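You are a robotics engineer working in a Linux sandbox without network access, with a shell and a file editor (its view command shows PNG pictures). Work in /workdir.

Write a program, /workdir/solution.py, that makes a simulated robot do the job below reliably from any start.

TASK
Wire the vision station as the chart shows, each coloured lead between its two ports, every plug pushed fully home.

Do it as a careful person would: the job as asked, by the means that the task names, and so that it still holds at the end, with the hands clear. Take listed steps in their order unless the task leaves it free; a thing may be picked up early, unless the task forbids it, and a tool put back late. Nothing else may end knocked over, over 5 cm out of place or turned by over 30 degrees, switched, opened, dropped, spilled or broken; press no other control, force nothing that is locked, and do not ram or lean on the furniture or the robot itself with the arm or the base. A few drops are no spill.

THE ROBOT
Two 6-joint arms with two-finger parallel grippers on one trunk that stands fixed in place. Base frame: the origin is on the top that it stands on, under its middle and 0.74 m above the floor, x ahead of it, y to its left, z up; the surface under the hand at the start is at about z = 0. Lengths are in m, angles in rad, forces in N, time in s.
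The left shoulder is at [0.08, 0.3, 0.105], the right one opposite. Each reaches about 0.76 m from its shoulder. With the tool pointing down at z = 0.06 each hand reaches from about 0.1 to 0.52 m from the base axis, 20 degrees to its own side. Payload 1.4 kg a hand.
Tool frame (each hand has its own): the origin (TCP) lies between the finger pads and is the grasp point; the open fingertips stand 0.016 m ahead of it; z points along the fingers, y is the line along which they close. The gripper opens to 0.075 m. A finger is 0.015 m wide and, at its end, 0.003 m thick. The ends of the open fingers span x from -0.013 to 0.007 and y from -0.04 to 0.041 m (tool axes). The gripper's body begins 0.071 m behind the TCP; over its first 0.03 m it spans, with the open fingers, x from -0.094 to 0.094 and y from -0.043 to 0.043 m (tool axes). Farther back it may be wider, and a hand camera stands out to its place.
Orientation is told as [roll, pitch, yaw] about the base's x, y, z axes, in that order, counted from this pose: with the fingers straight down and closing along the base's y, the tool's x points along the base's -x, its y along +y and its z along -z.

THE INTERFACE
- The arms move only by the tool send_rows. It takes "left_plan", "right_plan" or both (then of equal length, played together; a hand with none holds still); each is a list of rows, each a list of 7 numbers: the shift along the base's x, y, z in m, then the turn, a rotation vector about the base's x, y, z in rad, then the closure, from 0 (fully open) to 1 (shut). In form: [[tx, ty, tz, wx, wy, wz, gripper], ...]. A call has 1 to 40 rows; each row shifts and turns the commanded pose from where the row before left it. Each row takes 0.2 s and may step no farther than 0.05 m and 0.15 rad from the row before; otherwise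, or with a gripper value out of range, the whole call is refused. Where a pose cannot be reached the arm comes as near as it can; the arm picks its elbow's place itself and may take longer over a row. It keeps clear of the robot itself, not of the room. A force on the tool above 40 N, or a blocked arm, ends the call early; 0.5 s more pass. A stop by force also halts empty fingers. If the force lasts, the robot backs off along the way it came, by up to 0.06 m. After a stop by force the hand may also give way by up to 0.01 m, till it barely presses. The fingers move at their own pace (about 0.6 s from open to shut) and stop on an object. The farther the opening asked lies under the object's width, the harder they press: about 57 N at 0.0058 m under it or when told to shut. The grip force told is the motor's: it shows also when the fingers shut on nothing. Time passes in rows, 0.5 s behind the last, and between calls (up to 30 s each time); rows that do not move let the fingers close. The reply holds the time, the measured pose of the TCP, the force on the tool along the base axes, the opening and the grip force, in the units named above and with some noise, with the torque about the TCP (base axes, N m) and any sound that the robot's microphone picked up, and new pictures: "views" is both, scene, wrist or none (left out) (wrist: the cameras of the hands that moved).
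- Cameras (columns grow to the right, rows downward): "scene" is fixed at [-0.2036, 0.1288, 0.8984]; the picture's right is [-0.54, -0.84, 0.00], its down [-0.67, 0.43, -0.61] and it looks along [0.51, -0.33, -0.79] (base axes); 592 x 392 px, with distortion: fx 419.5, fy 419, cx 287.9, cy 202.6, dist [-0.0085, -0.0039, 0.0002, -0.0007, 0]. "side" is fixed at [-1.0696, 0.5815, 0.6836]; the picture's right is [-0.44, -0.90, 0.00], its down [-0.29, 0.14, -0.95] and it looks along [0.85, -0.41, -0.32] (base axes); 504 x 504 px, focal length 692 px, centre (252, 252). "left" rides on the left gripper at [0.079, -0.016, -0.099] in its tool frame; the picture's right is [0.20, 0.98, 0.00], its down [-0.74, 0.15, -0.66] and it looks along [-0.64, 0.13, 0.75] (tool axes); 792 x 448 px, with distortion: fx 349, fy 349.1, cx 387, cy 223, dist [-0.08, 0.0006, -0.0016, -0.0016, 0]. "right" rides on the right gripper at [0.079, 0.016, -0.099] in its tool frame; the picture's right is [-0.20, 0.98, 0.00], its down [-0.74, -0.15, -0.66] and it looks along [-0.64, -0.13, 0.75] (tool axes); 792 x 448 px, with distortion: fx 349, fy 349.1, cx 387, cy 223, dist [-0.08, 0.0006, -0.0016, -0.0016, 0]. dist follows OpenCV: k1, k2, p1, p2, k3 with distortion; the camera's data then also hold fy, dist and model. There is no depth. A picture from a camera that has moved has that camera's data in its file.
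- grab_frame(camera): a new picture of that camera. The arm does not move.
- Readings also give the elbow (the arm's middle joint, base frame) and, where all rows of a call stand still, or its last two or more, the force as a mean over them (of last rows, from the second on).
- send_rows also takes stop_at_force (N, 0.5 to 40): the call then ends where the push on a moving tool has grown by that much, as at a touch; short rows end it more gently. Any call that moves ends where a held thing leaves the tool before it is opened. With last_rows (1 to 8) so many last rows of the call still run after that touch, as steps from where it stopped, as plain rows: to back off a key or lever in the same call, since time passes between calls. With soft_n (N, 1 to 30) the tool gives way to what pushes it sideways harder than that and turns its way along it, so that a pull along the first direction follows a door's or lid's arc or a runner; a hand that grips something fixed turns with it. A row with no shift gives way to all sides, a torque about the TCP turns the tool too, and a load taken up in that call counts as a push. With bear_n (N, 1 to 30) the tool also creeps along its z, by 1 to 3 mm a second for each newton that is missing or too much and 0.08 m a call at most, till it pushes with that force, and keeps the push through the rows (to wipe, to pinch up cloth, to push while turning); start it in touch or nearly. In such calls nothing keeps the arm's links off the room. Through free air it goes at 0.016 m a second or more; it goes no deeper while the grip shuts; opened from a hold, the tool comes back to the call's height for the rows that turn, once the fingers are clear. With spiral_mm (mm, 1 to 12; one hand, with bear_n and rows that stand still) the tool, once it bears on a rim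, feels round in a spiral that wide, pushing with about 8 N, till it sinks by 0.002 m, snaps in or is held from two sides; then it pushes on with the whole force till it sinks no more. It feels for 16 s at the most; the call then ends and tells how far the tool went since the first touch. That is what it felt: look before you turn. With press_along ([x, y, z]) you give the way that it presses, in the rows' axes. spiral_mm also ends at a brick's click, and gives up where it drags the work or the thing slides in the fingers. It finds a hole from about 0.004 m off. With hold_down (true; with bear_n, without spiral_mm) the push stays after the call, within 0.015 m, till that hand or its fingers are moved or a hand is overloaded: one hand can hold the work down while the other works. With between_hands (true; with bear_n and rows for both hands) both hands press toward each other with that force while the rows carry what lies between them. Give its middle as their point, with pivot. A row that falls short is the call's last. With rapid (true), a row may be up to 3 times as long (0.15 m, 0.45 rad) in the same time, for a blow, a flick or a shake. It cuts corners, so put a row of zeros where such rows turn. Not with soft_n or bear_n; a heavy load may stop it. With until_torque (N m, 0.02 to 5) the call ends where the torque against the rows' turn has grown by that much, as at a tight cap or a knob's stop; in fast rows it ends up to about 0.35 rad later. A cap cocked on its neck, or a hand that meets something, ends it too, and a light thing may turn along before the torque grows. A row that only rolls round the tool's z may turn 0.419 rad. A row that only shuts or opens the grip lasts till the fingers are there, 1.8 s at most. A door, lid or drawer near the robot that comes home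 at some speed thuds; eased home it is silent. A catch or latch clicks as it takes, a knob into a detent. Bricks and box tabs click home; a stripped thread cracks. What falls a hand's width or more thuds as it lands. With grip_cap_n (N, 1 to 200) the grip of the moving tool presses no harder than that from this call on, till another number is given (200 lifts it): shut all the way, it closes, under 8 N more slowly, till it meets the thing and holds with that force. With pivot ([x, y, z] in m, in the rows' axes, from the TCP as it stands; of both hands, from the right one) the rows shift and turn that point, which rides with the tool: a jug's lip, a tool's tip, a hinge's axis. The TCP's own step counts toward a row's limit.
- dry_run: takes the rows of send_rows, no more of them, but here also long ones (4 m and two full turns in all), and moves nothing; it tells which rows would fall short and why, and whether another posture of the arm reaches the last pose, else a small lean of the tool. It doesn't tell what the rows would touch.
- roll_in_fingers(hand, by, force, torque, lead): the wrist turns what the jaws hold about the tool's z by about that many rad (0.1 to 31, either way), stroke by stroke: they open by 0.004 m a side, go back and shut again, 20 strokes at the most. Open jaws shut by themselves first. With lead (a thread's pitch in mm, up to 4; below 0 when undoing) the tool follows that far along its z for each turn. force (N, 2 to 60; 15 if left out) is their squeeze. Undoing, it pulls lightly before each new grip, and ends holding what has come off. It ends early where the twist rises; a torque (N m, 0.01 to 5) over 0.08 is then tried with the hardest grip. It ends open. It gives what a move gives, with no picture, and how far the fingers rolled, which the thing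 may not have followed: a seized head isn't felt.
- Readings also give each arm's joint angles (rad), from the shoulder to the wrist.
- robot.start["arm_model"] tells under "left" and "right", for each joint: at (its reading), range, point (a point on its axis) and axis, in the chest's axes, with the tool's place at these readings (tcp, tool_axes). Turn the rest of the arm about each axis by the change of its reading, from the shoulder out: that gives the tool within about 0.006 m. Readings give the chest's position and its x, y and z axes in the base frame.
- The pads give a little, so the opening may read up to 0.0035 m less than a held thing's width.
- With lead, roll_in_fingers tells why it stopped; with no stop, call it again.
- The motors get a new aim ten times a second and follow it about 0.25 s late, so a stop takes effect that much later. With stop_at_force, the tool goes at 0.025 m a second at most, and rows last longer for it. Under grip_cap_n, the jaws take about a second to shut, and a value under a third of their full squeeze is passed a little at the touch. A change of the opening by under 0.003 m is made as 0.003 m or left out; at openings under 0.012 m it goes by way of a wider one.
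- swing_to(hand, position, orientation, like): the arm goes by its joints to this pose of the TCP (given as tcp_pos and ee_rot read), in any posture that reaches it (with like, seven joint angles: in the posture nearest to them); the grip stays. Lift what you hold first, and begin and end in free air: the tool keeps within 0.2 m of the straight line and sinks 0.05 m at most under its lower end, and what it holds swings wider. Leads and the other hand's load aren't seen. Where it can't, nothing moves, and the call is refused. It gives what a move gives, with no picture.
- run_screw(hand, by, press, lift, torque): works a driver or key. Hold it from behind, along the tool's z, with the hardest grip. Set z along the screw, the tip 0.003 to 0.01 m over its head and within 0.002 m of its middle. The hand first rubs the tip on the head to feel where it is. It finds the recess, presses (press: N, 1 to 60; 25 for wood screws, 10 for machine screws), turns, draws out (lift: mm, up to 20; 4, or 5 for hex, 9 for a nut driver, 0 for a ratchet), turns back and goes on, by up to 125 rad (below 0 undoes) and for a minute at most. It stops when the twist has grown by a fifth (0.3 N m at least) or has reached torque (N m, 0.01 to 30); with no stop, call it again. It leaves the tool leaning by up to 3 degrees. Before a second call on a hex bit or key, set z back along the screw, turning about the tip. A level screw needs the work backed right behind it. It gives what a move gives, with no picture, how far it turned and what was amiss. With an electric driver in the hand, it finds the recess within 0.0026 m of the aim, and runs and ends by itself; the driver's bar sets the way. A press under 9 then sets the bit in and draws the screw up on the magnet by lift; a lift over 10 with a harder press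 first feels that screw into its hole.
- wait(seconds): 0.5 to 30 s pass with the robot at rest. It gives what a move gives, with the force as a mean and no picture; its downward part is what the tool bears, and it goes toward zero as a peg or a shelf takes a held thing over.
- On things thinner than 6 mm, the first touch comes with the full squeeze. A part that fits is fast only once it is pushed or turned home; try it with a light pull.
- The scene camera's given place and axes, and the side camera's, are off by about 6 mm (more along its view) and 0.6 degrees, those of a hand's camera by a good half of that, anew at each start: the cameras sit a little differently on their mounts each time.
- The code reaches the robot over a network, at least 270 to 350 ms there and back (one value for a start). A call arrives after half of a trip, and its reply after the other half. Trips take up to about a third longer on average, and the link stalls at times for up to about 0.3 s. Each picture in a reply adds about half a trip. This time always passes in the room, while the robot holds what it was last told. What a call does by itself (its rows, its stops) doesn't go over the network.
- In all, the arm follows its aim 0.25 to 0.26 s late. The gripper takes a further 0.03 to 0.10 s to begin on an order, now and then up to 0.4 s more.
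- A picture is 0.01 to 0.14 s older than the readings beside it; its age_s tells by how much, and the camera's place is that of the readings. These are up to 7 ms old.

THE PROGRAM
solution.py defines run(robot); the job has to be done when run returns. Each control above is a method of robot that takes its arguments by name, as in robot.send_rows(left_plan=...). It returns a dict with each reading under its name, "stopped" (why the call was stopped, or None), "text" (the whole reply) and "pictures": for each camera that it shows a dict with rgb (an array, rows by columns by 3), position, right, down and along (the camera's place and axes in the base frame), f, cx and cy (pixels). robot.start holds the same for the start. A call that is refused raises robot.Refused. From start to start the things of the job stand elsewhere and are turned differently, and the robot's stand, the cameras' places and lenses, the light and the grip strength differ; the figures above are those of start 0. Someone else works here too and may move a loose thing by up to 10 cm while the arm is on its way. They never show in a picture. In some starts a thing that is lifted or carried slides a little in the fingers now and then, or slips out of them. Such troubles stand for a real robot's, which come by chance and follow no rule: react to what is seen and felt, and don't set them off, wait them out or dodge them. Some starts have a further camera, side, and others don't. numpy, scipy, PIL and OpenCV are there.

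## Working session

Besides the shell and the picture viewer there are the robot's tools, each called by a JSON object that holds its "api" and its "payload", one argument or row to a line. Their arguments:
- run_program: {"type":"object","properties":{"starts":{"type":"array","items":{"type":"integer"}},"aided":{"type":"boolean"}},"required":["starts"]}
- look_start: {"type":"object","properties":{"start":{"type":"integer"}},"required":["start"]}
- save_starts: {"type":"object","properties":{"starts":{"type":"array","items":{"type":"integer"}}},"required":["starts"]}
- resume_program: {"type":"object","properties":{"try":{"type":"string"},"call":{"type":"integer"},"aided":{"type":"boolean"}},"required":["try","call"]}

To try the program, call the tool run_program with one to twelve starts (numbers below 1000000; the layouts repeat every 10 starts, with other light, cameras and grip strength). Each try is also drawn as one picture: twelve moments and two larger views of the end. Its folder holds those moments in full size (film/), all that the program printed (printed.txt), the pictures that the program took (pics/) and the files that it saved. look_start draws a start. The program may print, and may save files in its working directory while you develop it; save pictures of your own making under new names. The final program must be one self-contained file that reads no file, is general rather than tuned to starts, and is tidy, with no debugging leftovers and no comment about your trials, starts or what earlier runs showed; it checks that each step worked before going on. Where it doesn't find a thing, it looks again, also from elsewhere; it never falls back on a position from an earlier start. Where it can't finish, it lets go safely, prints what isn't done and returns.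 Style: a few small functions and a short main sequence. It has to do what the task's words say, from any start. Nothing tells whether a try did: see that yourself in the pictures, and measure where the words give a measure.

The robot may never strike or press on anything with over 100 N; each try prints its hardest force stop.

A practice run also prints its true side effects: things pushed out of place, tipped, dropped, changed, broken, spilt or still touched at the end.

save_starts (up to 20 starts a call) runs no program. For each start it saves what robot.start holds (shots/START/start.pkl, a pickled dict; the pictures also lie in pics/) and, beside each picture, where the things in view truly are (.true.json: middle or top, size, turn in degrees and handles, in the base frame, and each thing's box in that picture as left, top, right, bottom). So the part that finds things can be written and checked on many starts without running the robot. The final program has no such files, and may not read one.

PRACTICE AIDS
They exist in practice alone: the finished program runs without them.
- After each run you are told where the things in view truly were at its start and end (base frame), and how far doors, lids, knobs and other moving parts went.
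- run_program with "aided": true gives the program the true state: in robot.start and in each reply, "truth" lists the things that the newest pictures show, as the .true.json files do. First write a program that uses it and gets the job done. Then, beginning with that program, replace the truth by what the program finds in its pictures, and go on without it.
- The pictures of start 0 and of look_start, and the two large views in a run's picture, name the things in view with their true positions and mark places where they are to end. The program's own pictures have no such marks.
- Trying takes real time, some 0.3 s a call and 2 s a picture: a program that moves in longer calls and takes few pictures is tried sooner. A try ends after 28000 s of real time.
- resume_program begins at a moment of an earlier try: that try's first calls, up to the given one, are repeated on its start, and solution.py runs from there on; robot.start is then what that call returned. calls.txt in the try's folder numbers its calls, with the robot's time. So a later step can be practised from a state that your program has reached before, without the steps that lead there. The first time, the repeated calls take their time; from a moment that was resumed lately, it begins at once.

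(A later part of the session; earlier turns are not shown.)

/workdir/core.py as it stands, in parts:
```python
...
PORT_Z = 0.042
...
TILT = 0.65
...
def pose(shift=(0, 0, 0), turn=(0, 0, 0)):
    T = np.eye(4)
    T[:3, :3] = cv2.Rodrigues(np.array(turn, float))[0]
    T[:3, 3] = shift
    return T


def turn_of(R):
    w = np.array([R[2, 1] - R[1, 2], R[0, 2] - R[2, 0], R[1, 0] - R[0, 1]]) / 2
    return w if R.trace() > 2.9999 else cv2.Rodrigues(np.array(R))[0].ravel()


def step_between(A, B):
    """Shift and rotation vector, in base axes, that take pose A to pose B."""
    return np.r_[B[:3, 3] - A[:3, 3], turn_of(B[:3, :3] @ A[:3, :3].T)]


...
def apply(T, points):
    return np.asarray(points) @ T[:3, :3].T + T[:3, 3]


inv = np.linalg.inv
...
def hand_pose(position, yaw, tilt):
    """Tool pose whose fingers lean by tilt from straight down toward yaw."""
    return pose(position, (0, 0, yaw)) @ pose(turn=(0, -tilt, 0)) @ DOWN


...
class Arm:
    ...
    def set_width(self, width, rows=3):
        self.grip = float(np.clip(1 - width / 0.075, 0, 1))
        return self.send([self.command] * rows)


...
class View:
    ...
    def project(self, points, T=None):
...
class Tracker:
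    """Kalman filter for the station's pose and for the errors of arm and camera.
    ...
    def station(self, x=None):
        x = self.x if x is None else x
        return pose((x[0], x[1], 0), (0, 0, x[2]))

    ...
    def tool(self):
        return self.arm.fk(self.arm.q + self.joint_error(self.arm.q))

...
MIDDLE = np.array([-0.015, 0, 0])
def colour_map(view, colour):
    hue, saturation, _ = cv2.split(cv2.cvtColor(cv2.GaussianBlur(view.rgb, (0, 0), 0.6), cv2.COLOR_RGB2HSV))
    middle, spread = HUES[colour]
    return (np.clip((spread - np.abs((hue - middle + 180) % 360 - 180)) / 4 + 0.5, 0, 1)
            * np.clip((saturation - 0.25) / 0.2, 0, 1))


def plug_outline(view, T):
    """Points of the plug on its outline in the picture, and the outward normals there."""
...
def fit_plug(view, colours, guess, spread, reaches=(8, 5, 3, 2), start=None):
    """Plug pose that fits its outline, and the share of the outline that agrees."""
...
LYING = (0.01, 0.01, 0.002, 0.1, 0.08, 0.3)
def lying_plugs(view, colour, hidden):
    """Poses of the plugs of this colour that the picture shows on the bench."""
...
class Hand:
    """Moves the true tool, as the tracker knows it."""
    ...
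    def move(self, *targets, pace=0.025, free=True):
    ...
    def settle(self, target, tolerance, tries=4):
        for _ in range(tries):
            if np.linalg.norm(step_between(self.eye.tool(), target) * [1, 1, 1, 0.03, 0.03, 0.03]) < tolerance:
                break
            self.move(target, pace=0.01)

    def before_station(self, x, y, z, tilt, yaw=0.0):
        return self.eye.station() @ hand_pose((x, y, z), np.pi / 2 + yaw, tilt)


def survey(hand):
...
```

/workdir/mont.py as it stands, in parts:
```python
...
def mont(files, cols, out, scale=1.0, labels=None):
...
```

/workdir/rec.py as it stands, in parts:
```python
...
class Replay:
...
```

```bash
cd /workdir && cat exp1.py rec.py solution.py mont.py; ls runs runs/004_start0 runs/004_start0/pics | head -80
```

```text
from core import *
import core
_look=Tracker.look
def look(s):
    v=_look(s); print(len(s.arm.robot.log),'look seen',s.seen,'st',s.x[:3],'mount',s.x[3:6]*1e3,'o',np.round(s.x[9:15]*1e3,0),'w',np.round(s.x[15:21]*1e3,0),round(s.x[21],4)); return v
Tracker.look=look
def run(robot):
    hand=Hand(robot);eye=hand.eye
    survey(hand); print(len(eye.marks),eye.station(),hand.arm.lead)
    for x,y,z,t,yaw in ((0.3,-0.1,0.15,0.4,-0.5),(0.15,-0.15,0.14,0.1,0),(0,-0.15,0.14,0.1,0),(-0.17,-0.1,0.15,0.2,0.2),(-0.1,-0.08,0.075,0.65,0),(0.1,-0.08,0.075,0.65,0)):
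        hand.move(hand.before_station(x,y,z,t,yaw)); v=eye.look()
        for c in HUES:
            for T in lying_plugs(v,c,np.zeros(v.grey.shape,bool)):
                print('   ',c,apply(T,[-0.016,0,0]),round(np.degrees(np.arctan2(T[1,0],T[0,0]))-90,1),np.degrees(T[2,:2]).round(1))
"""dev: record / replay robot calls"""
import pickle, numpy as np, cv2, os, sys
np.set_printoptions(precision=4,suppress=True,linewidth=200)
class Rec:
    def __init__(s,robot): s._r=robot; s.start=robot.start; s.Refused=robot.Refused; s.log=[]
    def __getattr__(s,n):
        def f(**kw):
            r=getattr(s._r,n)(**kw); s.log.append((n,kw,r)); return r
        return f
    def save(s):
        def slim(r):
            r=dict(r); r['pictures']={c:{**p,'rgb':cv2.imencode('.png',p['rgb'])[1]} for c,p in (r.get('pictures') or {}).items()}; return r
        pickle.dump(dict(start=slim(s.start),log=[(n,k,slim(r)) for n,k,r in s.log]),open('rec.pkl','wb'))
class End(BaseException): pass
def fat(r):
    r=dict(r); r['pictures']={c:{**p,'rgb':cv2.imdecode(p['rgb'],1)} for c,p in r['pictures'].items()}; return r
class Replay:
    Refused=RuntimeError
    def __init__(s,d):
        L=pickle.load(open(d+'/rec.pkl','rb')); s.start=fat(L['start']); s.all=L['log']; s.log=[]
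    def __getattr__(s,n):
        def f(**kw):
            k=len(s.log)
            if k>=len(s.all) or s.all[k][0]!=n: raise End((k,n))
            s.log.append((n,kw,None)); return fat(s.all[k][2])
        return f
import sys
sys.path.insert(0,'/workdir')
import rec, exp1
def run(robot):
    r=rec.Rec(robot)
    try: exp1.run(r)
    finally: r.save()
import sys, cv2, numpy as np
def mont(files, cols, out, scale=1.0, labels=None):
    ims=[cv2.imread(f) if isinstance(f,str) else f for f in files]
    h=max(i.shape[0] for i in ims if i is not None); w=max(i.shape[1] for i in ims if i is not None)
    h=int(h*scale); w=int(w*scale)
    rows=(len(ims)+cols-1)//cols
    M=np.zeros((rows*h,cols*w,3),np.uint8)
    for k,i in enumerate(ims):
        if i is None: continue
        i=cv2.resize(i,None,fx=scale,fy=scale,interpolation=cv2.INTER_CUBIC if scale>1 else cv2.INTER_AREA)[:h,:w]
        lab = labels[k] if labels else (files[k][-30:] if isinstance(files[k],str) else str(k))
        cv2.putText(i,lab,(3,14),0,0.45,(0,255,255),1)
        M[(k//cols)*h:(k//cols)*h+i.shape[0],(k%cols)*w:(k%cols)*w+i.shape[1]]=i
    cv2.imwrite(out,M)
if __name__=='__main__':
    mont(sys.argv[4:],int(sys.argv[2]),sys.argv[1],float(sys.argv[3]))
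runs:
002_start0
003_start0
004_start0
004_start1
004_start4

runs/004_start0:
calls.txt
film
film.png
pics
printed.txt
rec.pkl
solution.py

runs/004_start0/pics:
000_left.json
000_left.png
000_right.json
000_right.png
000_scene.json
000_scene.png
000_side.json
000_side.png
002_right.json
002_right.png
005_right.json
005_right.png
007_right.json
007_right.png
010_right.json
010_right.png
012_right.json
012_right.png
015_right.json
015_right.png
017_right.json
017_right.png
020_right.json
020_right.png
022_right.json
022_right.png
025_right.json
025_right.png
027_right.json
027_right.png
030_right.json
030_right.png
032_right.json
032_right.png
```

View /workdir/start0/pics/000_scene.png

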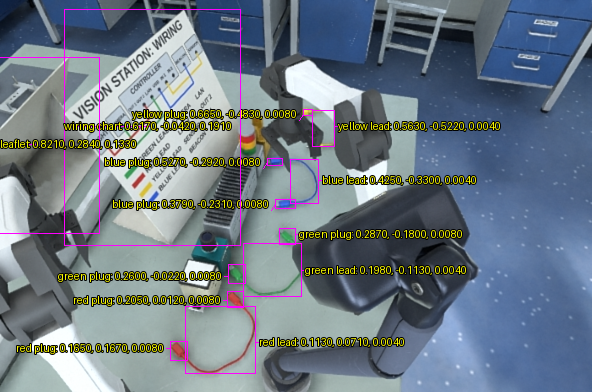

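```bash
cd /workdir && python3 mont.py tmp/m.png 3 0.66 runs/004_start0/pics/0{05,07,10,12,15,17,20,22,25,27,30,32}_right.png && cat shots/0/pics/000_scene.true.json | head -c 3000; ls shots/0 shots/0/pics; cat runs/004_start0/printed.txt | tail -40
```

```text
{"time_s": 0.0, "things": [{"name": "green lead", "centre": [0.198, -0.113, 0.004], "corners": [[0.205, -0.179, 0.003], [0.261, -0.184, 0.008], [0.235, -0.026, 0.008], [0.184, -0.049, 0.003]], "top_z": 0.008, "box": [243, 243, 301, 296]}, {"name": "green plug", "centre": [0.287, -0.18, 0.008], "size": [0.017, 0.016, 0.055], "yaw": -81.0, "tilt": 90, "foot_top_z": [0.0, 0.016], "box": [279, 228, 295, 244]}, {"name": "green plug", "centre": [0.26, -0.022, 0.008], "size": [0.017, 0.016, 0.055], "yaw": -81.0, "tilt": 90, "foot_top_z": [0.0, 0.016], "box": [228, 264, 245, 283]}, {"name": "red lead", "centre": [0.113, 0.071, 0.004], "corners": [[0.126, 0.006, 0.003], [0.182, 0.006, 0.008], [0.142, 0.161, 0.008], [0.092, 0.133, 0.003]], "top_z": 0.008, "box": [185, 306, 255, 373]}, {"name": "red plug", "centre": [0.205, 0.012, 0.008], "size": [0.017, 0.016, 0.052], "yaw": -75.0, "tilt": 90, "foot_top_z": [0.0, 0.016], "box": [227, 291, 243, 307]}, {"name": "red plug", "centre": [0.165, 0.167, 0.008], "size": [0.017, 0.016, 0.052], "yaw": -75.0, "tilt": 90, "foot_top_z": [0.0, 0.016], "box": [170, 341, 187, 360]}, {"name": "yellow lead", "centre": [0.563, -0.522, 0.004], "corners": [[0.501, -0.5, 0.003], [0.627, -0.548, 0.003], [0.657, -0.505, 0.008], [0.508, -0.445, 0.008]], "top_z": 0.008, "box": [312, 110, 334, 146]}, {"name": "yellow plug", "centre": [0.517, -0.423, 0.008], "size": [0.017, 0.016, 0.052], "yaw": -22.0, "tilt": 90, "foot_top_z": [0.0, 0.016]}, {"name": "yellow plug", "centre": [0.665, -0.483, 0.008], "size":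 [0.017, 0.016, 0.052], "yaw": -22.0, "tilt": 90, "foot_top_z": [0.0, 0.016], "box": [303, 109, 312, 115]}, {"name": "blue lead", "centre": [0.425, -0.33, 0.004], "corners": [[0.363, -0.314, 0.003], [0.484, -0.359, 0.003], [0.518, -0.313, 0.008], [0.37, -0.253, 0.008]], "top_z": 0.008, "box": [290, 159, 318, 203]}, {"name": "blue plug", "centre": [0.379, -0.231, 0.008], "size": [0.017, 0.016, 0.051], "yaw": -22.0, "tilt": 90, "foot_top_z": [0.0, 0.016], "box": [275, 199, 295, 208]}, {"name": "blue plug", "centre": [0.527, -0.292, 0.008], "size": [0.017, 0.016, 0.051], "yaw": -22.0, "tilt": 90, "foot_top_z": [0.0, 0.016], "box": [267, 158, 282, 165]}, {"name": "wiring chart", "centre": [0.617, -0.042, 0.191], "size": [0.42, 0.179, 0.381], "yaw": -55.0, "tilt": 0, "foot_top_z": [0.0, 0.381], "box": [64, 9, 240, 245]}, {"name": "leaflet", "centre": [0.821, 0.284, 0.133], "size": [0.42, 0.193, 0.265], "yaw": 135.0, "tilt": 0, "foot_top_z": [0.0, 0.265], "box": [-22, 57, 99, 233]}]}shots/0:
pics
start.pkl

shots/0/pics:
000_left.json
000_left.png
000_left.true.json
000_right.json
000_right.png
000_right.true.json
000_scene.json
000_scene.png
000_scene.true.json
000_side.json
000_side.png
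000_side.true.json
6 look seen 8 st [ 0.4045 -0.1322 -0.7912] mount [1.1899 3.4543 3.221 ] o [ 0. -0.  7. 14. 24. 17.] w [ 1.  0. -0. -1. -3.  0.] 0.0
8 look seen 8 st [ 0.4024 -0.1317 -0.789 ] mount [1.2234 3.3267 3.1879] o [ 1. -5. 12. 16. 26. 14.] w [-1.  1.  1. -2.  4. -2.] 0.0
10 look seen 7 st [ 0.4014 -0.1319 -0.7864] mount [1.3319 3.2259 3.1987] o [ 1. -4. 10. 22. 26.  9.] w [-0.  1.  1.  2.  2. -4.] 0.0
12 look seen 9 st [ 0.401  -0.133  -0.7881] mount [1.3558 3.1541 3.2048] o [ 0. -6. 10. 24. 27. 11.] w [ 3. -1.  0. -1.  0.  3.] -0.0004
14 look seen 7 st [ 0.4009 -0.1327 -0.7868] mount [1.4589 2.9963 3.199 ] o [ 0. -5. 10. 24. 25. 10.] w [-0. -0. -0. -0. -4.  4.] -0.0025
40 [[ 0.7061  0.7081  0.      0.4009]
 [-0.7081  0.7061  0.     -0.1327]
 [ 0.      0.      1.      0.    ]
 [ 0.      0.      0.      1.    ]] [[-0.0053 -0.0088 -0.0074 -0.0099 -0.0093 -0.0065]
 [ 0.0049  0.0059  0.006   0.008   0.0086  0.0059]]
16 look seen 4 st [ 0.4009 -0.1326 -0.7869] mount [1.4774 3.0086 3.2045] o [ 0. -6. 10. 24. 24. 10.] w [ 0. -0. -0. -1. -2. -0.] -0.0016
    yellow [ 0.6587 -0.4886  0.0073] -20.8 [1.3 3. ]
18 look seen 17 st [ 0.4011 -0.1319 -0.7853] mount [1.5768 3.008  3.2514] o [ 0. -5. 11. 21. 21. 10.] w [-1.  2.  1. -3. -2.  5.] -0.0008
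    green [ 0.2765 -0.1779  0.0027] -81.2 [ 1.1 -9.5]
    blue [ 0.3715 -0.2323  0.0061] -22.3 [ 2.4 -0.3]
    blue [ 0.5195 -0.2948  0.0084] -21.5 [ 1.7 -4. ]
    blue [ 0.8886 -0.5544  0.0079] -18.3 [9.6 6. ]
    blue [ 1.1246 -0.624   0.0091] -197.7 [-6.2 -6.8]
    blue [ 1.0133 -0.4602  0.0091] -264.1 [2.6 2.1]
    yellow [ 0.5098 -0.4264  0.0074] -23.0 [-0.6 -3. ]
    yellow [ 0.6621 -0.489   0.0062] -23.7 [-0.6  2.2]
    yellow [ 0.8636 -0.1824  0.0051] -250.6 [ 6.2 12.6]
20 look seen 22 st [ 0.4011 -0.132  -0.7853] mount [1.5661 3.0993 3.2617] o [ 0. -5. 11. 21. 22. 11.] w [-1.  2.  1. -4.  1.  1.] 0.0014
    red [0.1978 0.0156 0.0033] -75.7 [1.3 0.5]
    green [ 0.2785 -0.1811  0.0045] -81.5 [ 1.9 -1.2]
    green [ 0.2518 -0.0225  0.0059] -76.7 [-2.3 -3. ]
    blue [ 0.3709 -0.2337  0.0089] -23.9 [-2.9 -1.1]
    blue [ 0.519  -0.2944  0.0088] -21.5 [1.6 3.2]
    yellow [ 0.512  -0.4264  0.0065] -24.1 [-0.6  5.2]
22 look seen 24 st [ 0.4013 -0.1322 -0.7856] mount [1.5673 3.0884 3.2536] o [ 0. -3.  9. 22. 23. 11.] w [ 3.  3.  1. -0.  6.  1.] 0.0017
    red [0.1982 0.0095 0.0077] -74.4 [-1.7 -1.7]
    red [0.1575 0.1699 0.0041] -76.7 [ 0.9 -8.6]
    green [ 0.2524 -0.0243  0.0067] -80.5 [-0.3  3.3]
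    blue [ 0.3711 -0.2335  0.0086] -16.5 [5.5 1.4]
24 look seen 23 st [ 0.4012 -0.1323 -0.7853] mount [1.5824 3.0557 3.2552] o [ 0. -2.  8. 23. 23.  9.] w [ 1.  1.  1. -1.  2. -4.] 0.0021
    red [0.1986 0.0125 0.0064] -78.4 [1.6 1.3]
    green [ 0.251  -0.0261  0.0087] -79.2 [-1. -3.]
    blue [ 0.3735 -0.2344  0.007 ] -16.4 [3.1 0.8]
26 look seen 23 st [ 0.4011 -0.1327 -0.7869] mount [1.5576 3.0726 3.3156] o [ 0. -3.  7. 24. 24. 11.] w [ 2.  1. -1. -1. -2.  4.] 0.002
    blue [ 0.5193 -0.2955  0.0083] -23.0 [ 0.5 -1.5]
```

View /workdir/tmp/m.png

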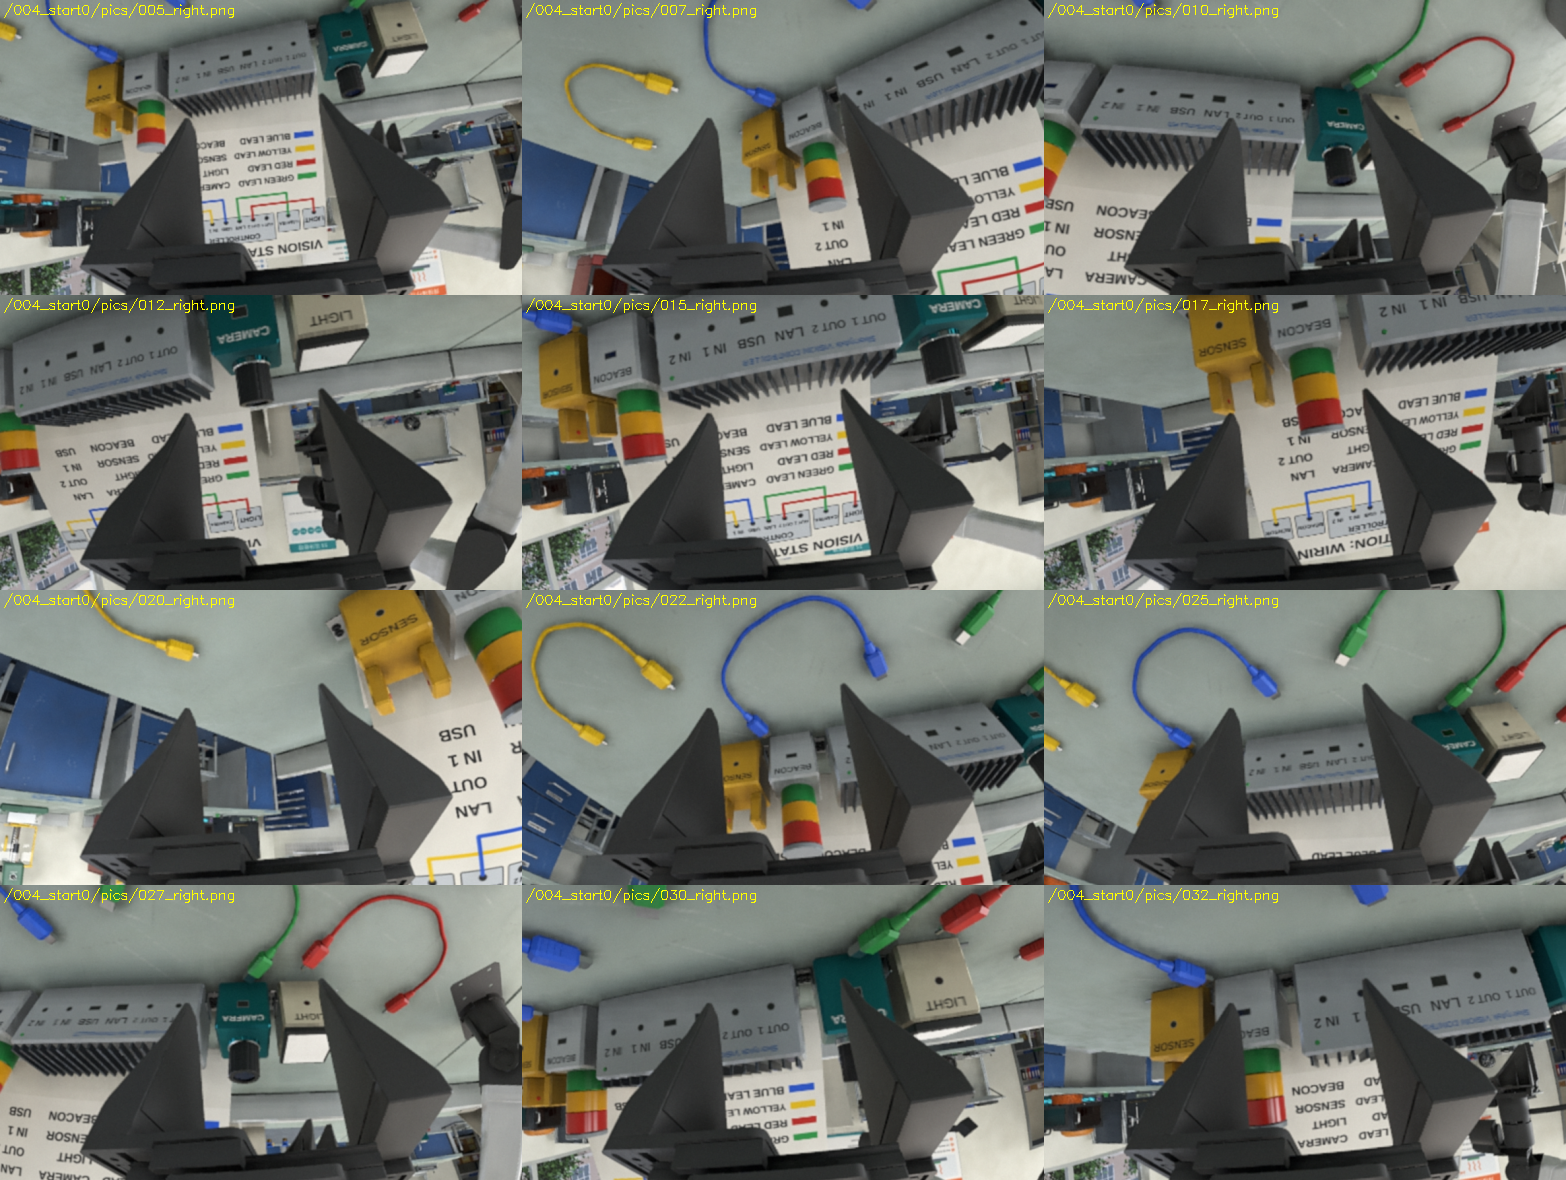

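```bash
cd /workdir && cat > exp2.py <<'EOF'
from core import *
import core
_look=Tracker.look
def look(s):
    v=_look(s); print(len(s.arm.robot.log),'look seen',s.seen,'st',s.x[:3],'o+w',np.round((s.x[9:15]+s.x[15:21])*1e3,0)); return v
Tracker.look=look
def show(T): return (apply(T,[-0.016,0,0]),round(np.degrees(np.arctan2(T[1,0],T[0,0]))-90,1),np.degrees(T[2,:2]).round(1))
def flat(T):
    m=apply(T,MIDDLE); return pose((m[0],m[1],0.008),(0,0,np.arctan2(T[1,0],T[0,0])))@pose(-MIDDLE)
def run(robot):
    hand=Hand(robot);eye=hand.eye;arm=hand.arm
    survey(hand)
    hand.move(hand.before_station(0.05,-0.15,0.14,0.1,0)); v=eye.look()
    c='blue'
    port=apply(eye.station(),[0.017,0,0.042])
    P=min(lying_plugs(v,c,np.zeros(v.grey.shape,bool)),key=lambda T:np.linalg.norm(T[:3,3]-port))
    print(show(P))
    G=hand_pose((-0.02,0,0.010),0,TILT)
    for h in (0.05,0.03):
        hand.move(pose((0,0,h))@flat(P)@G); v=eye.look()
        P,q=fit_plug(v,colour_map(v,c),flat(P),LYING); print(show(P),q)
    arm.set_width(0.034); v=eye.look()
    P,q=fit_plug(v,colour_map(v,c),flat(P),LYING); print(show(P),q)
    tgt=flat(P)@G
    hand.move(pose((0,0,0.008))@tgt,pace=0.01); hand.settle(pose((0,0,0.008))@tgt,0.001); v=eye.look()
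    P2,q=fit_plug(v,colour_map(v,c),flat(P),LYING); print(show(P2),q)
    hand.move(tgt,pace=0.004,free=False); print(step_between(eye.tool(),tgt),arm.reply['right_wrist_force']); v=eye.look()
    arm.set_width(0,5); print(arm.width,arm.reply['text']); v=eye.look()
    hand.move(pose((0,0,0.034))@tgt,pace=0.01); print(arm.width); v=eye.look()
    for y in (-0.04,-0.025):
        hand.move(eye.station()@pose((0.017,y,PORT_Z),(0,0,np.pi/2))@G,pace=0.015); v=eye.look()
    print(robot.log[-1][2].get('truth'))
EOF
sed -i 's/exp1/exp2/g' solution.py
```

```text
(no output)
```

{"api": "run_program", "payload": {
  "starts": [0],
  "aided": true
}}

```text
start 0: the program ran to its end; ended at 47 s after 34 calls; force stops 0; side effects: station blue lead a is still touched; picture: runs/005_start0/film.png
truly, at the start (base frame, m): green lead middle [0.198, -0.113, 0.004]; green plug middle [0.287, -0.18, 0.008], turned -81.0 degrees; green plug middle [0.26, -0.022, 0.008], turned -81.0 degrees; red lead middle [0.113, 0.071, 0.004]; red plug middle [0.205, 0.012, 0.008], turned -75.0 degrees; red plug middle [0.165, 0.167, 0.008], turned -75.0 degrees; yellow lead middle [0.563, -0.522, 0.004]; yellow plug middle [0.517, -0.423, 0.008], turned -22.0 degrees; yellow plug middle [0.665, -0.483, 0.008], turned -22.0 degrees; blue lead middle [0.425, -0.33, 0.004]; blue plug middle [0.379, -0.231, 0.008], turned -22.0 degrees; blue plug middle [0.527, -0.292, 0.008], turned -22.0 degrees; wiring chart middle [0.617, -0.042, 0.191], turned -55.0 degrees; leaflet middle [0.821, 0.284, 0.133], turned 135.0 degrees
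truly, at the end (base frame, m): green lead middle [0.198, -0.113, 0.004]; green plug middle [0.287, -0.18, 0.008], turned -81.0 degrees; green plug middle [0.26, -0.022, 0.008], turned -81.0 degrees; red lead middle [0.113, 0.071, 0.004]; red plug middle [0.205, 0.012, 0.008], turned -75.0 degrees; red plug middle [0.165, 0.167, 0.008], turned -75.0 degrees; yellow lead middle [0.563, -0.522, 0.004]; yellow plug middle [0.517, -0.423, 0.008], turned -22.0 degrees; yellow plug middle [0.665, -0.483, 0.008], turned -22.0 degrees; blue lead middle [0.404, -0.276, 0.019]; blue plug middle [0.391, -0.171, 0.045], turned -44.0 degrees; blue plug middle [0.522, -0.286, 0.008], turned -54.0 degrees; wiring chart middle [0.617, -0.042, 0.191], turned -55.0 degrees; leaflet middle [0.821, 0.284, 0.133], turned 135.0 degrees
: [[1.0, 0.0, 0.0], [0.0, 1.0, 0.0], [0.0, 0.0, 1.0]]
28 look seen 15 st [ 0.4005 -0.134  -0.7893] o+w [-2. -5.  3. 33. 29. 16.]
0.0161
30 look seen 20 st [ 0.4005 -0.1341 -0.7898] o+w [ 1. -5.  4. 32. 30. 15.]
32 look seen 22 st [ 0.4005 -0.1338 -0.789 ] o+w [-3. -3.  6. 28. 28. 12.]
34 look seen 22 st [ 0.4006 -0.1339 -0.79  ] o+w [-2. -4.  7. 27. 30. 15.]
[{'name': 'green lead', 'centre': [0.198, -0.113, 0.004], 'corners': [[0.205, -0.179, 0.003], [0.261, -0.184, 0.008], [0.235, -0.026, 0.008], [0.184, -0.049, 0.003]], 'top_z': 0.008}, {'name': 'green plug', 'centre': [0.287, -0.18, 0.008], 'size': [0.017, 0.016, 0.055], 'yaw': -81.0, 'tilt': 90, 'foot_top_z': [0.0, 0.016]}, {'name': 'green plug', 'centre': [0.26, -0.022, 0.008], 'size': [0.017, 0.016, 0.055], 'yaw': -81.0, 'tilt': 90, 'foot_top_z': [0.0, 0.016]}, {'name': 'red lead', 'centre': [0.113, 0.071, 0.004], 'corners': [[0.126, 0.006, 0.003], [0.182, 0.006, 0.008], [0.142, 0.161, 0.008], [0.092,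 0.133, 0.003]], 'top_z': 0.008}, {'name': 'red plug', 'centre': [0.205, 0.012, 0.008], 'size': [0.017, 0.016, 0.052], 'yaw': -75.0, 'tilt': 90, 'foot_top_z': [0.0, 0.016]}, {'name': 'red plug', 'centre': [0.165, 0.167, 0.008], 'size': [0.017, 0.016, 0.052], 'yaw': -75.0, 'tilt': 90, 'foot_top_z': [0.0, 0.016]}, {'name': 'yellow lead', 'centre': [0.563, -0.522, 0.004], 'corners': [[0.501, -0.5, 0.003], [0.627, -0.548, 0.003], [0.657, -0.505, 0.008], [0.508, -0.445, 0.008]], 'top_z': 0.008}, {'name': 'yellow plug', 'centre': [0.517, -0.423, 0.008], 'size': [0.017, 0.016, 0.052], 'yaw': -22.0, 'tilt': 90, 'foot_top_z': [0.0, 0.016]}, {'name': 'yellow plug', 'centre': [0.665, -0.483, 0.008], 'size': [0.017, 0.016, 0.052], 'yaw': -22.0, 'tilt': 90, 'foot_top_z': [0.0, 0.016]}, {'name': 'blue lead', 'centre': [0.404, -0.276, 0.019], 'corners': [[0.35, -0.237, 0.033], [0.456, -0.322, 0.003], [0.503, -0.3, 0.008], [0.375, -0.187, 0.045]], 'top_z': 0.045}, {'name': 'blue plug', 'centre': [0.391, -0.171, 0.045], 'size': [0.017, 0.016, 0.051], 'yaw': -44.0, 'tilt': 90, 'foot_top_z': [0.037, 0.053]}, {'name': 'blue plug', 'centre': [0.522, -0.286, 0.008], 'size': [0.017, 0.016, 0.051], 'yaw': -54.0, 'tilt': 90, 'foot_top_z': [0.0, 0.016]}, {'name': 'wiring chart', 'centre': [0.617, -0.042, 0.191], 'size': [0.42, 0.179, 0.381], 'yaw': -55.0, 'tilt': 0, 'foot_top_z': [0.0, 0.381]}, {'name': 'leaflet', 'centre': [0.821, 0.284, 0.133], 'size': [0.42, 0.193, 0.265], 'yaw': 135.0, 'tilt': 0, 'foot_top_z': [0.0, 0.265]}]
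```

```bash
cd /workdir && cat runs/005_start0/printed.txt | cut -c1-250| head -60; ls runs/005_start0/pics/*right.png | tail -10 | xargs python3 mont.py tmp/m.png 2 1.0
```

```text
2 look seen 0 st [0. 0. 0.] o+w [0. 0. 0. 0. 0. 0.]
4 look seen 0 st [0. 0. 0.] o+w [0. 0. 0. 0. 0. 0.]
6 look seen 8 st [ 0.4035 -0.1335 -0.7947] o+w [ 1. -1.  4. 21. 25. 18.]
8 look seen 7 st [ 0.4024 -0.1334 -0.7922] o+w [-0.  0.  6. 22. 32. 17.]
10 look seen 7 st [ 0.4009 -0.1333 -0.7898] o+w [ 0. -2.  8. 28. 30.  8.]
12 look seen 6 st [ 0.4006 -0.1346 -0.7919] o+w [ 3. -7.  6. 31. 32. 15.]
14 look seen 9 st [ 0.4006 -0.134  -0.7899] o+w [-1. -4.  4. 30. 25. 14.]
16 look seen 13 st [ 0.4006 -0.1337 -0.7888] o+w [-1.  0.  4. 24. 25. 13.]
(array([ 0.3715, -0.2344,  0.0066]), np.float64(-22.4), array([0.2, 2.2]))
18 look seen 24 st [ 0.4006 -0.1338 -0.7888] o+w [ 2. -5.  6. 28. 25. 13.]
(array([ 0.3705, -0.235 ,  0.008 ]), np.float64(-22.8), array([0.7, 0.4])) 0.9859154929577465
20 look seen 25 st [ 0.4006 -0.1339 -0.7889] o+w [ 3. -5.  6. 29. 26. 14.]
(array([ 0.3703, -0.2353,  0.0082]), np.float64(-23.2), array([-0.6,  0.1])) 0.9923076923076923
22 look seen 20 st [ 0.4006 -0.134  -0.7893] o+w [ 2. -5.  6. 30. 28. 14.]
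(array([ 0.3703, -0.235 ,  0.008 ]), np.float64(-23.1), array([-0.1,  0.6])) 0.9844961240310077
24 look seen 17 st [ 0.4005 -0.1338 -0.7889] o+w [-2. -5.  4. 32. 28. 14.]
(array([ 0.3703, -0.2348,  0.0082]), np.float64(-23.6), array([-0.2,  0.7])) 0.9829059829059829
[ 0.0006 -0.0006 -0.0003  0.0001  0.0003 -0.0059] [-0.1, -0.5, 1.2]
26 look seen 16 st [ 0.4005 -0.1339 -0.789 ] o+w [-2. -5.  4. 32. 30. 16.]
0.0161 clock: 39.1
left_tcp_pos: [0.3977, 0.2935, 0.1149]
left_ee_rot: [-0.014, 0.011, 0.0]
left_wrist_force: [-0.1, 0.0, 0.2]
left_mean force: [0.05, -0.08, -0.08]
left_torque: [-0.01, 0.01, 0.01]
left_width: 0.0749
left_finger_force: 0.0
left_joint angles: [0.012, 0.438, 0.0, 1.33, 1.384, 1.557, 0.012]
left_elbow: [0.1921, 0.298, 0.3439]
right_tcp_pos: [0.3766, -0.2326, 0.0211]
right_ee_rot: [-0.039, -0.691, 1.218]
right_wrist_force: [1.4, -0.7, 0.8]
right_mean force: [0.1, -0.24, 1.09]
right_torque: [-0.02, 0.06, -0.02]
right_width: 0.0161
right_finger_force: 57.5
right_joint angles: [0.007, 0.079, 0.0, 2.231, 0.506, 0.948, -1.093]
right_elbow: [0.1008, -0.2998, 0.368]
right joints allow a turn about the tool's z of: [3.316, -0.873]
chest position: [-0.0001, 0.0001, 0.1048]
chest axes: [[1.0, 0.0, 0.0], [0.0, 1.0, 0.0], [0.0, 0.0, 1.0]]
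28 look seen 15 st [ 0.4005 -0.134  -0.7893] o+w [-2. -5.  3. 33. 29. 16.]
0.0161
30 look seen 20 st [ 0.4005 -0.1341 -0.7898] o+w [ 1. -5.  4. 32. 30. 15.]
32 look seen 22 st [ 0.4005 -0.1338 -0.789 ] o+w [-3. -3.  6. 28. 28. 12.]
34 look seen 22 st [ 0.4006 -0.1339 -0.79  ] o+w [-2. -4.  7. 27. 30. 15.]
[{'name': 'green lead', 'centre': [0.198, -0.113, 0.004], 'corners': [[0.205, -0.179, 0.003], [0.261, -0.184, 0.008], [0.235, -0.026, 0.008], [0.184, -0.049, 0.003]], 'top_z': 0.008}, {'name': 'green plug', 'centre': [0.287, -0.18, 0.008], 'size': [0
```

View /workdir/tmp/m.png

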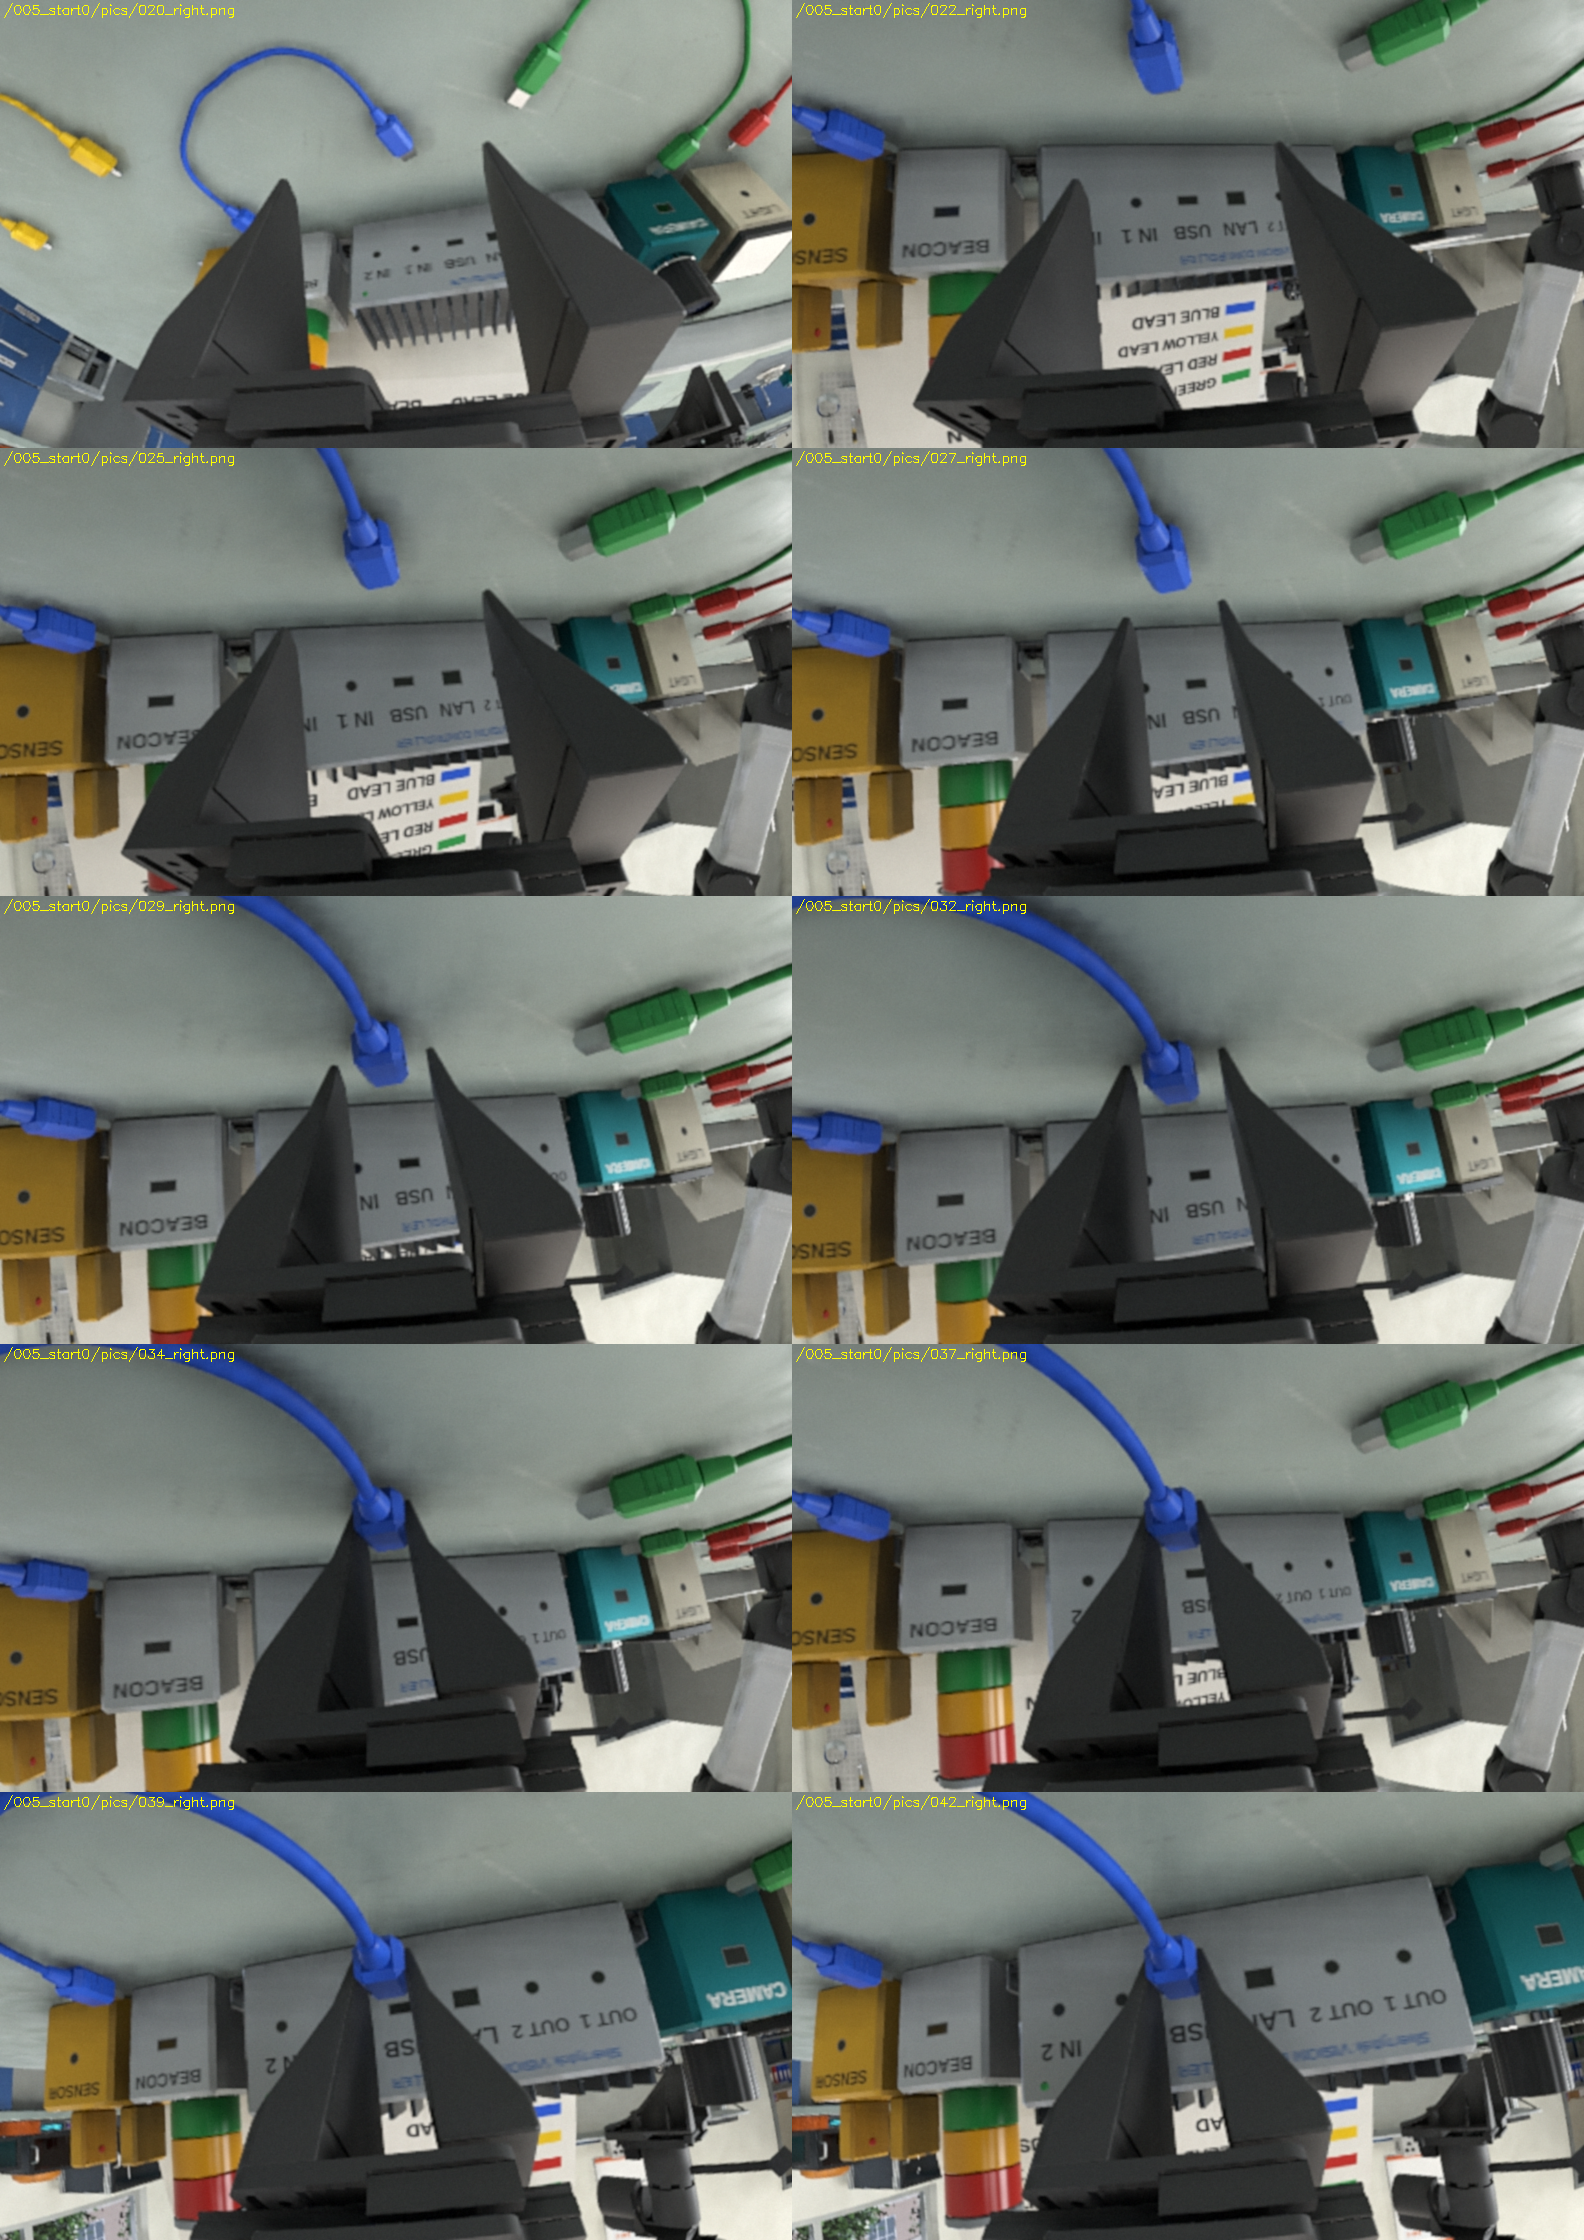

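```bash
cd /workdir && cat > an.py <<'EOF'
"""dev: replay a run and collect the views"""
import sys, importlib, io, contextlib, numpy as np, cv2
import rec, core
from core import *
from mont import mont
def replay(d,mod,quiet=True):
    m=importlib.import_module(mod); views=[]
    old=core.Tracker.look
    def look(s,*a,**k):
        v=old(s,*a,**k); v.tool=s.tool(); v.station=s.station(); v.n=len(s.arm.robot.log); v.x=s.x.copy(); v.width=s.arm.width; v.truth=s.arm.robot.all[v.n-1][2].get('truth'); views.append(v); return v
    core.Tracker.look=look
    r=rec.Replay(d)
    class L(list):
        def append(s,x): list.append(s,(x[0],x[1],r.all[len(s)][2]))
    r.log=L()
    with contextlib.redirect_stdout(io.StringIO() if quiet else sys.stdout):
        try: m.run(r)
        except rec.End: pass
    core.Tracker.look=old
    return views
def zoom(v,T,k=8,half=45,extra=None):
    c=v.project(apply(T,MIDDLE)).astype(int)-half
    im=cv2.warpAffine(v.rgb[...,::-1].clip(0,255).astype(np.uint8),np.array([[k,0,-c[0]*k+(k-1)/2],[0,k,-c[1]*k+(k-1)/2]],float),(2*half*k,2*half*k),flags=cv2.INTER_CUBIC)
    pts,n=plug_outline(v,T)
    for p in v.project(apply(T,pts)): cv2.circle(im,tuple(((p-c)*k+(k-1)/2).astype(int)),1,(0,255,255),-1)
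    if extra is not None:
        for p in extra: cv2.circle(im,tuple(((p-c)*k+(k-1)/2).astype(int)),2,(0,0,255),-1)
    return im
def six(T): return np.r_[T[:3,3]*1e3,np.degrees(turn_of(T[:3,:3]))].round(1)
EOF
cat > tmp/a1.py <<'EOF'
import sys; sys.path.insert(0,'/workdir')
from an import *
V=replay('runs/005_start0','exp2')
G=hand_pose((-0.02,0,0.010),0,TILT); ims=[]
for v in V[-6:]:
    g=v.tool@inv(G)
    if v.width>0.03 and v is V[-6]: g=pose((0,0,-0.008))@g
    T,q=fit_plug(v,colour_map(v,'blue'),g,(0.003,0.001,0.003,0.035,0.14,0.026))
    print(v.n,q.round(2),six(inv(g)@T),'st',six(inv(v.station)@T@pose(turn=(0,0,-np.pi/2))),apply(T,[-0.0165,0,0]),[t['centre'] for t in v.truth if t['name']=='blue plug'][:1])
    ims.append(zoom(v,T,6))
mont(ims,3,'tmp/m.png')
EOF
python3 tmp/a1.py
```

```text
24 0.98 [ 0.8  0.4  0.3  0.6  0.1 -0.3] st [ 44.5 -77.7   8.2  -0.3   0.6  21.6] [ 0.3701 -0.2352  0.0082] [[0.379, -0.231, 0.008]]
26 0.93 [ 0.1 -0.9 -0.   0.2  0.1 -0.6] st [ 44.5 -77.6   8.3  -0.2   0.2  21.7] [ 0.3702 -0.2353  0.0083] [[0.379, -0.231, 0.008]]
28 0.57 [-1.  -0.2  0.   2.3  0.4 -1.8] st [ 44.  -77.9   8.3  -0.5   2.1  20.5] [ 0.3692 -0.2351  0.0084] [[0.378, -0.231, 0.008]]
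30 0.61 [ 0.  -0.2 -0.3  1.5  0.2 -1.3] st [ 45.2 -77.9  40.5  -0.8   1.2  20.8] [ 0.3702 -0.2361  0.0407] [[0.378, -0.232, 0.041]]
32 0.56 [-1.  -0.4 -0.1  2.6  0.3 -2.1] st [ 17.5 -41.8  39.6  -0.4   2.6  -2.1] [ 0.371  -0.1868  0.0398] [[0.379, -0.183, 0.04]]
34 0.56 [-0.6 -0.2 -0.2  2.3  0.3 -1.7] st [ 18.  -24.2  44.8   0.    2.   -1.7] [ 0.3841 -0.175   0.0448] [[0.391, -0.171, 0.045]]
```

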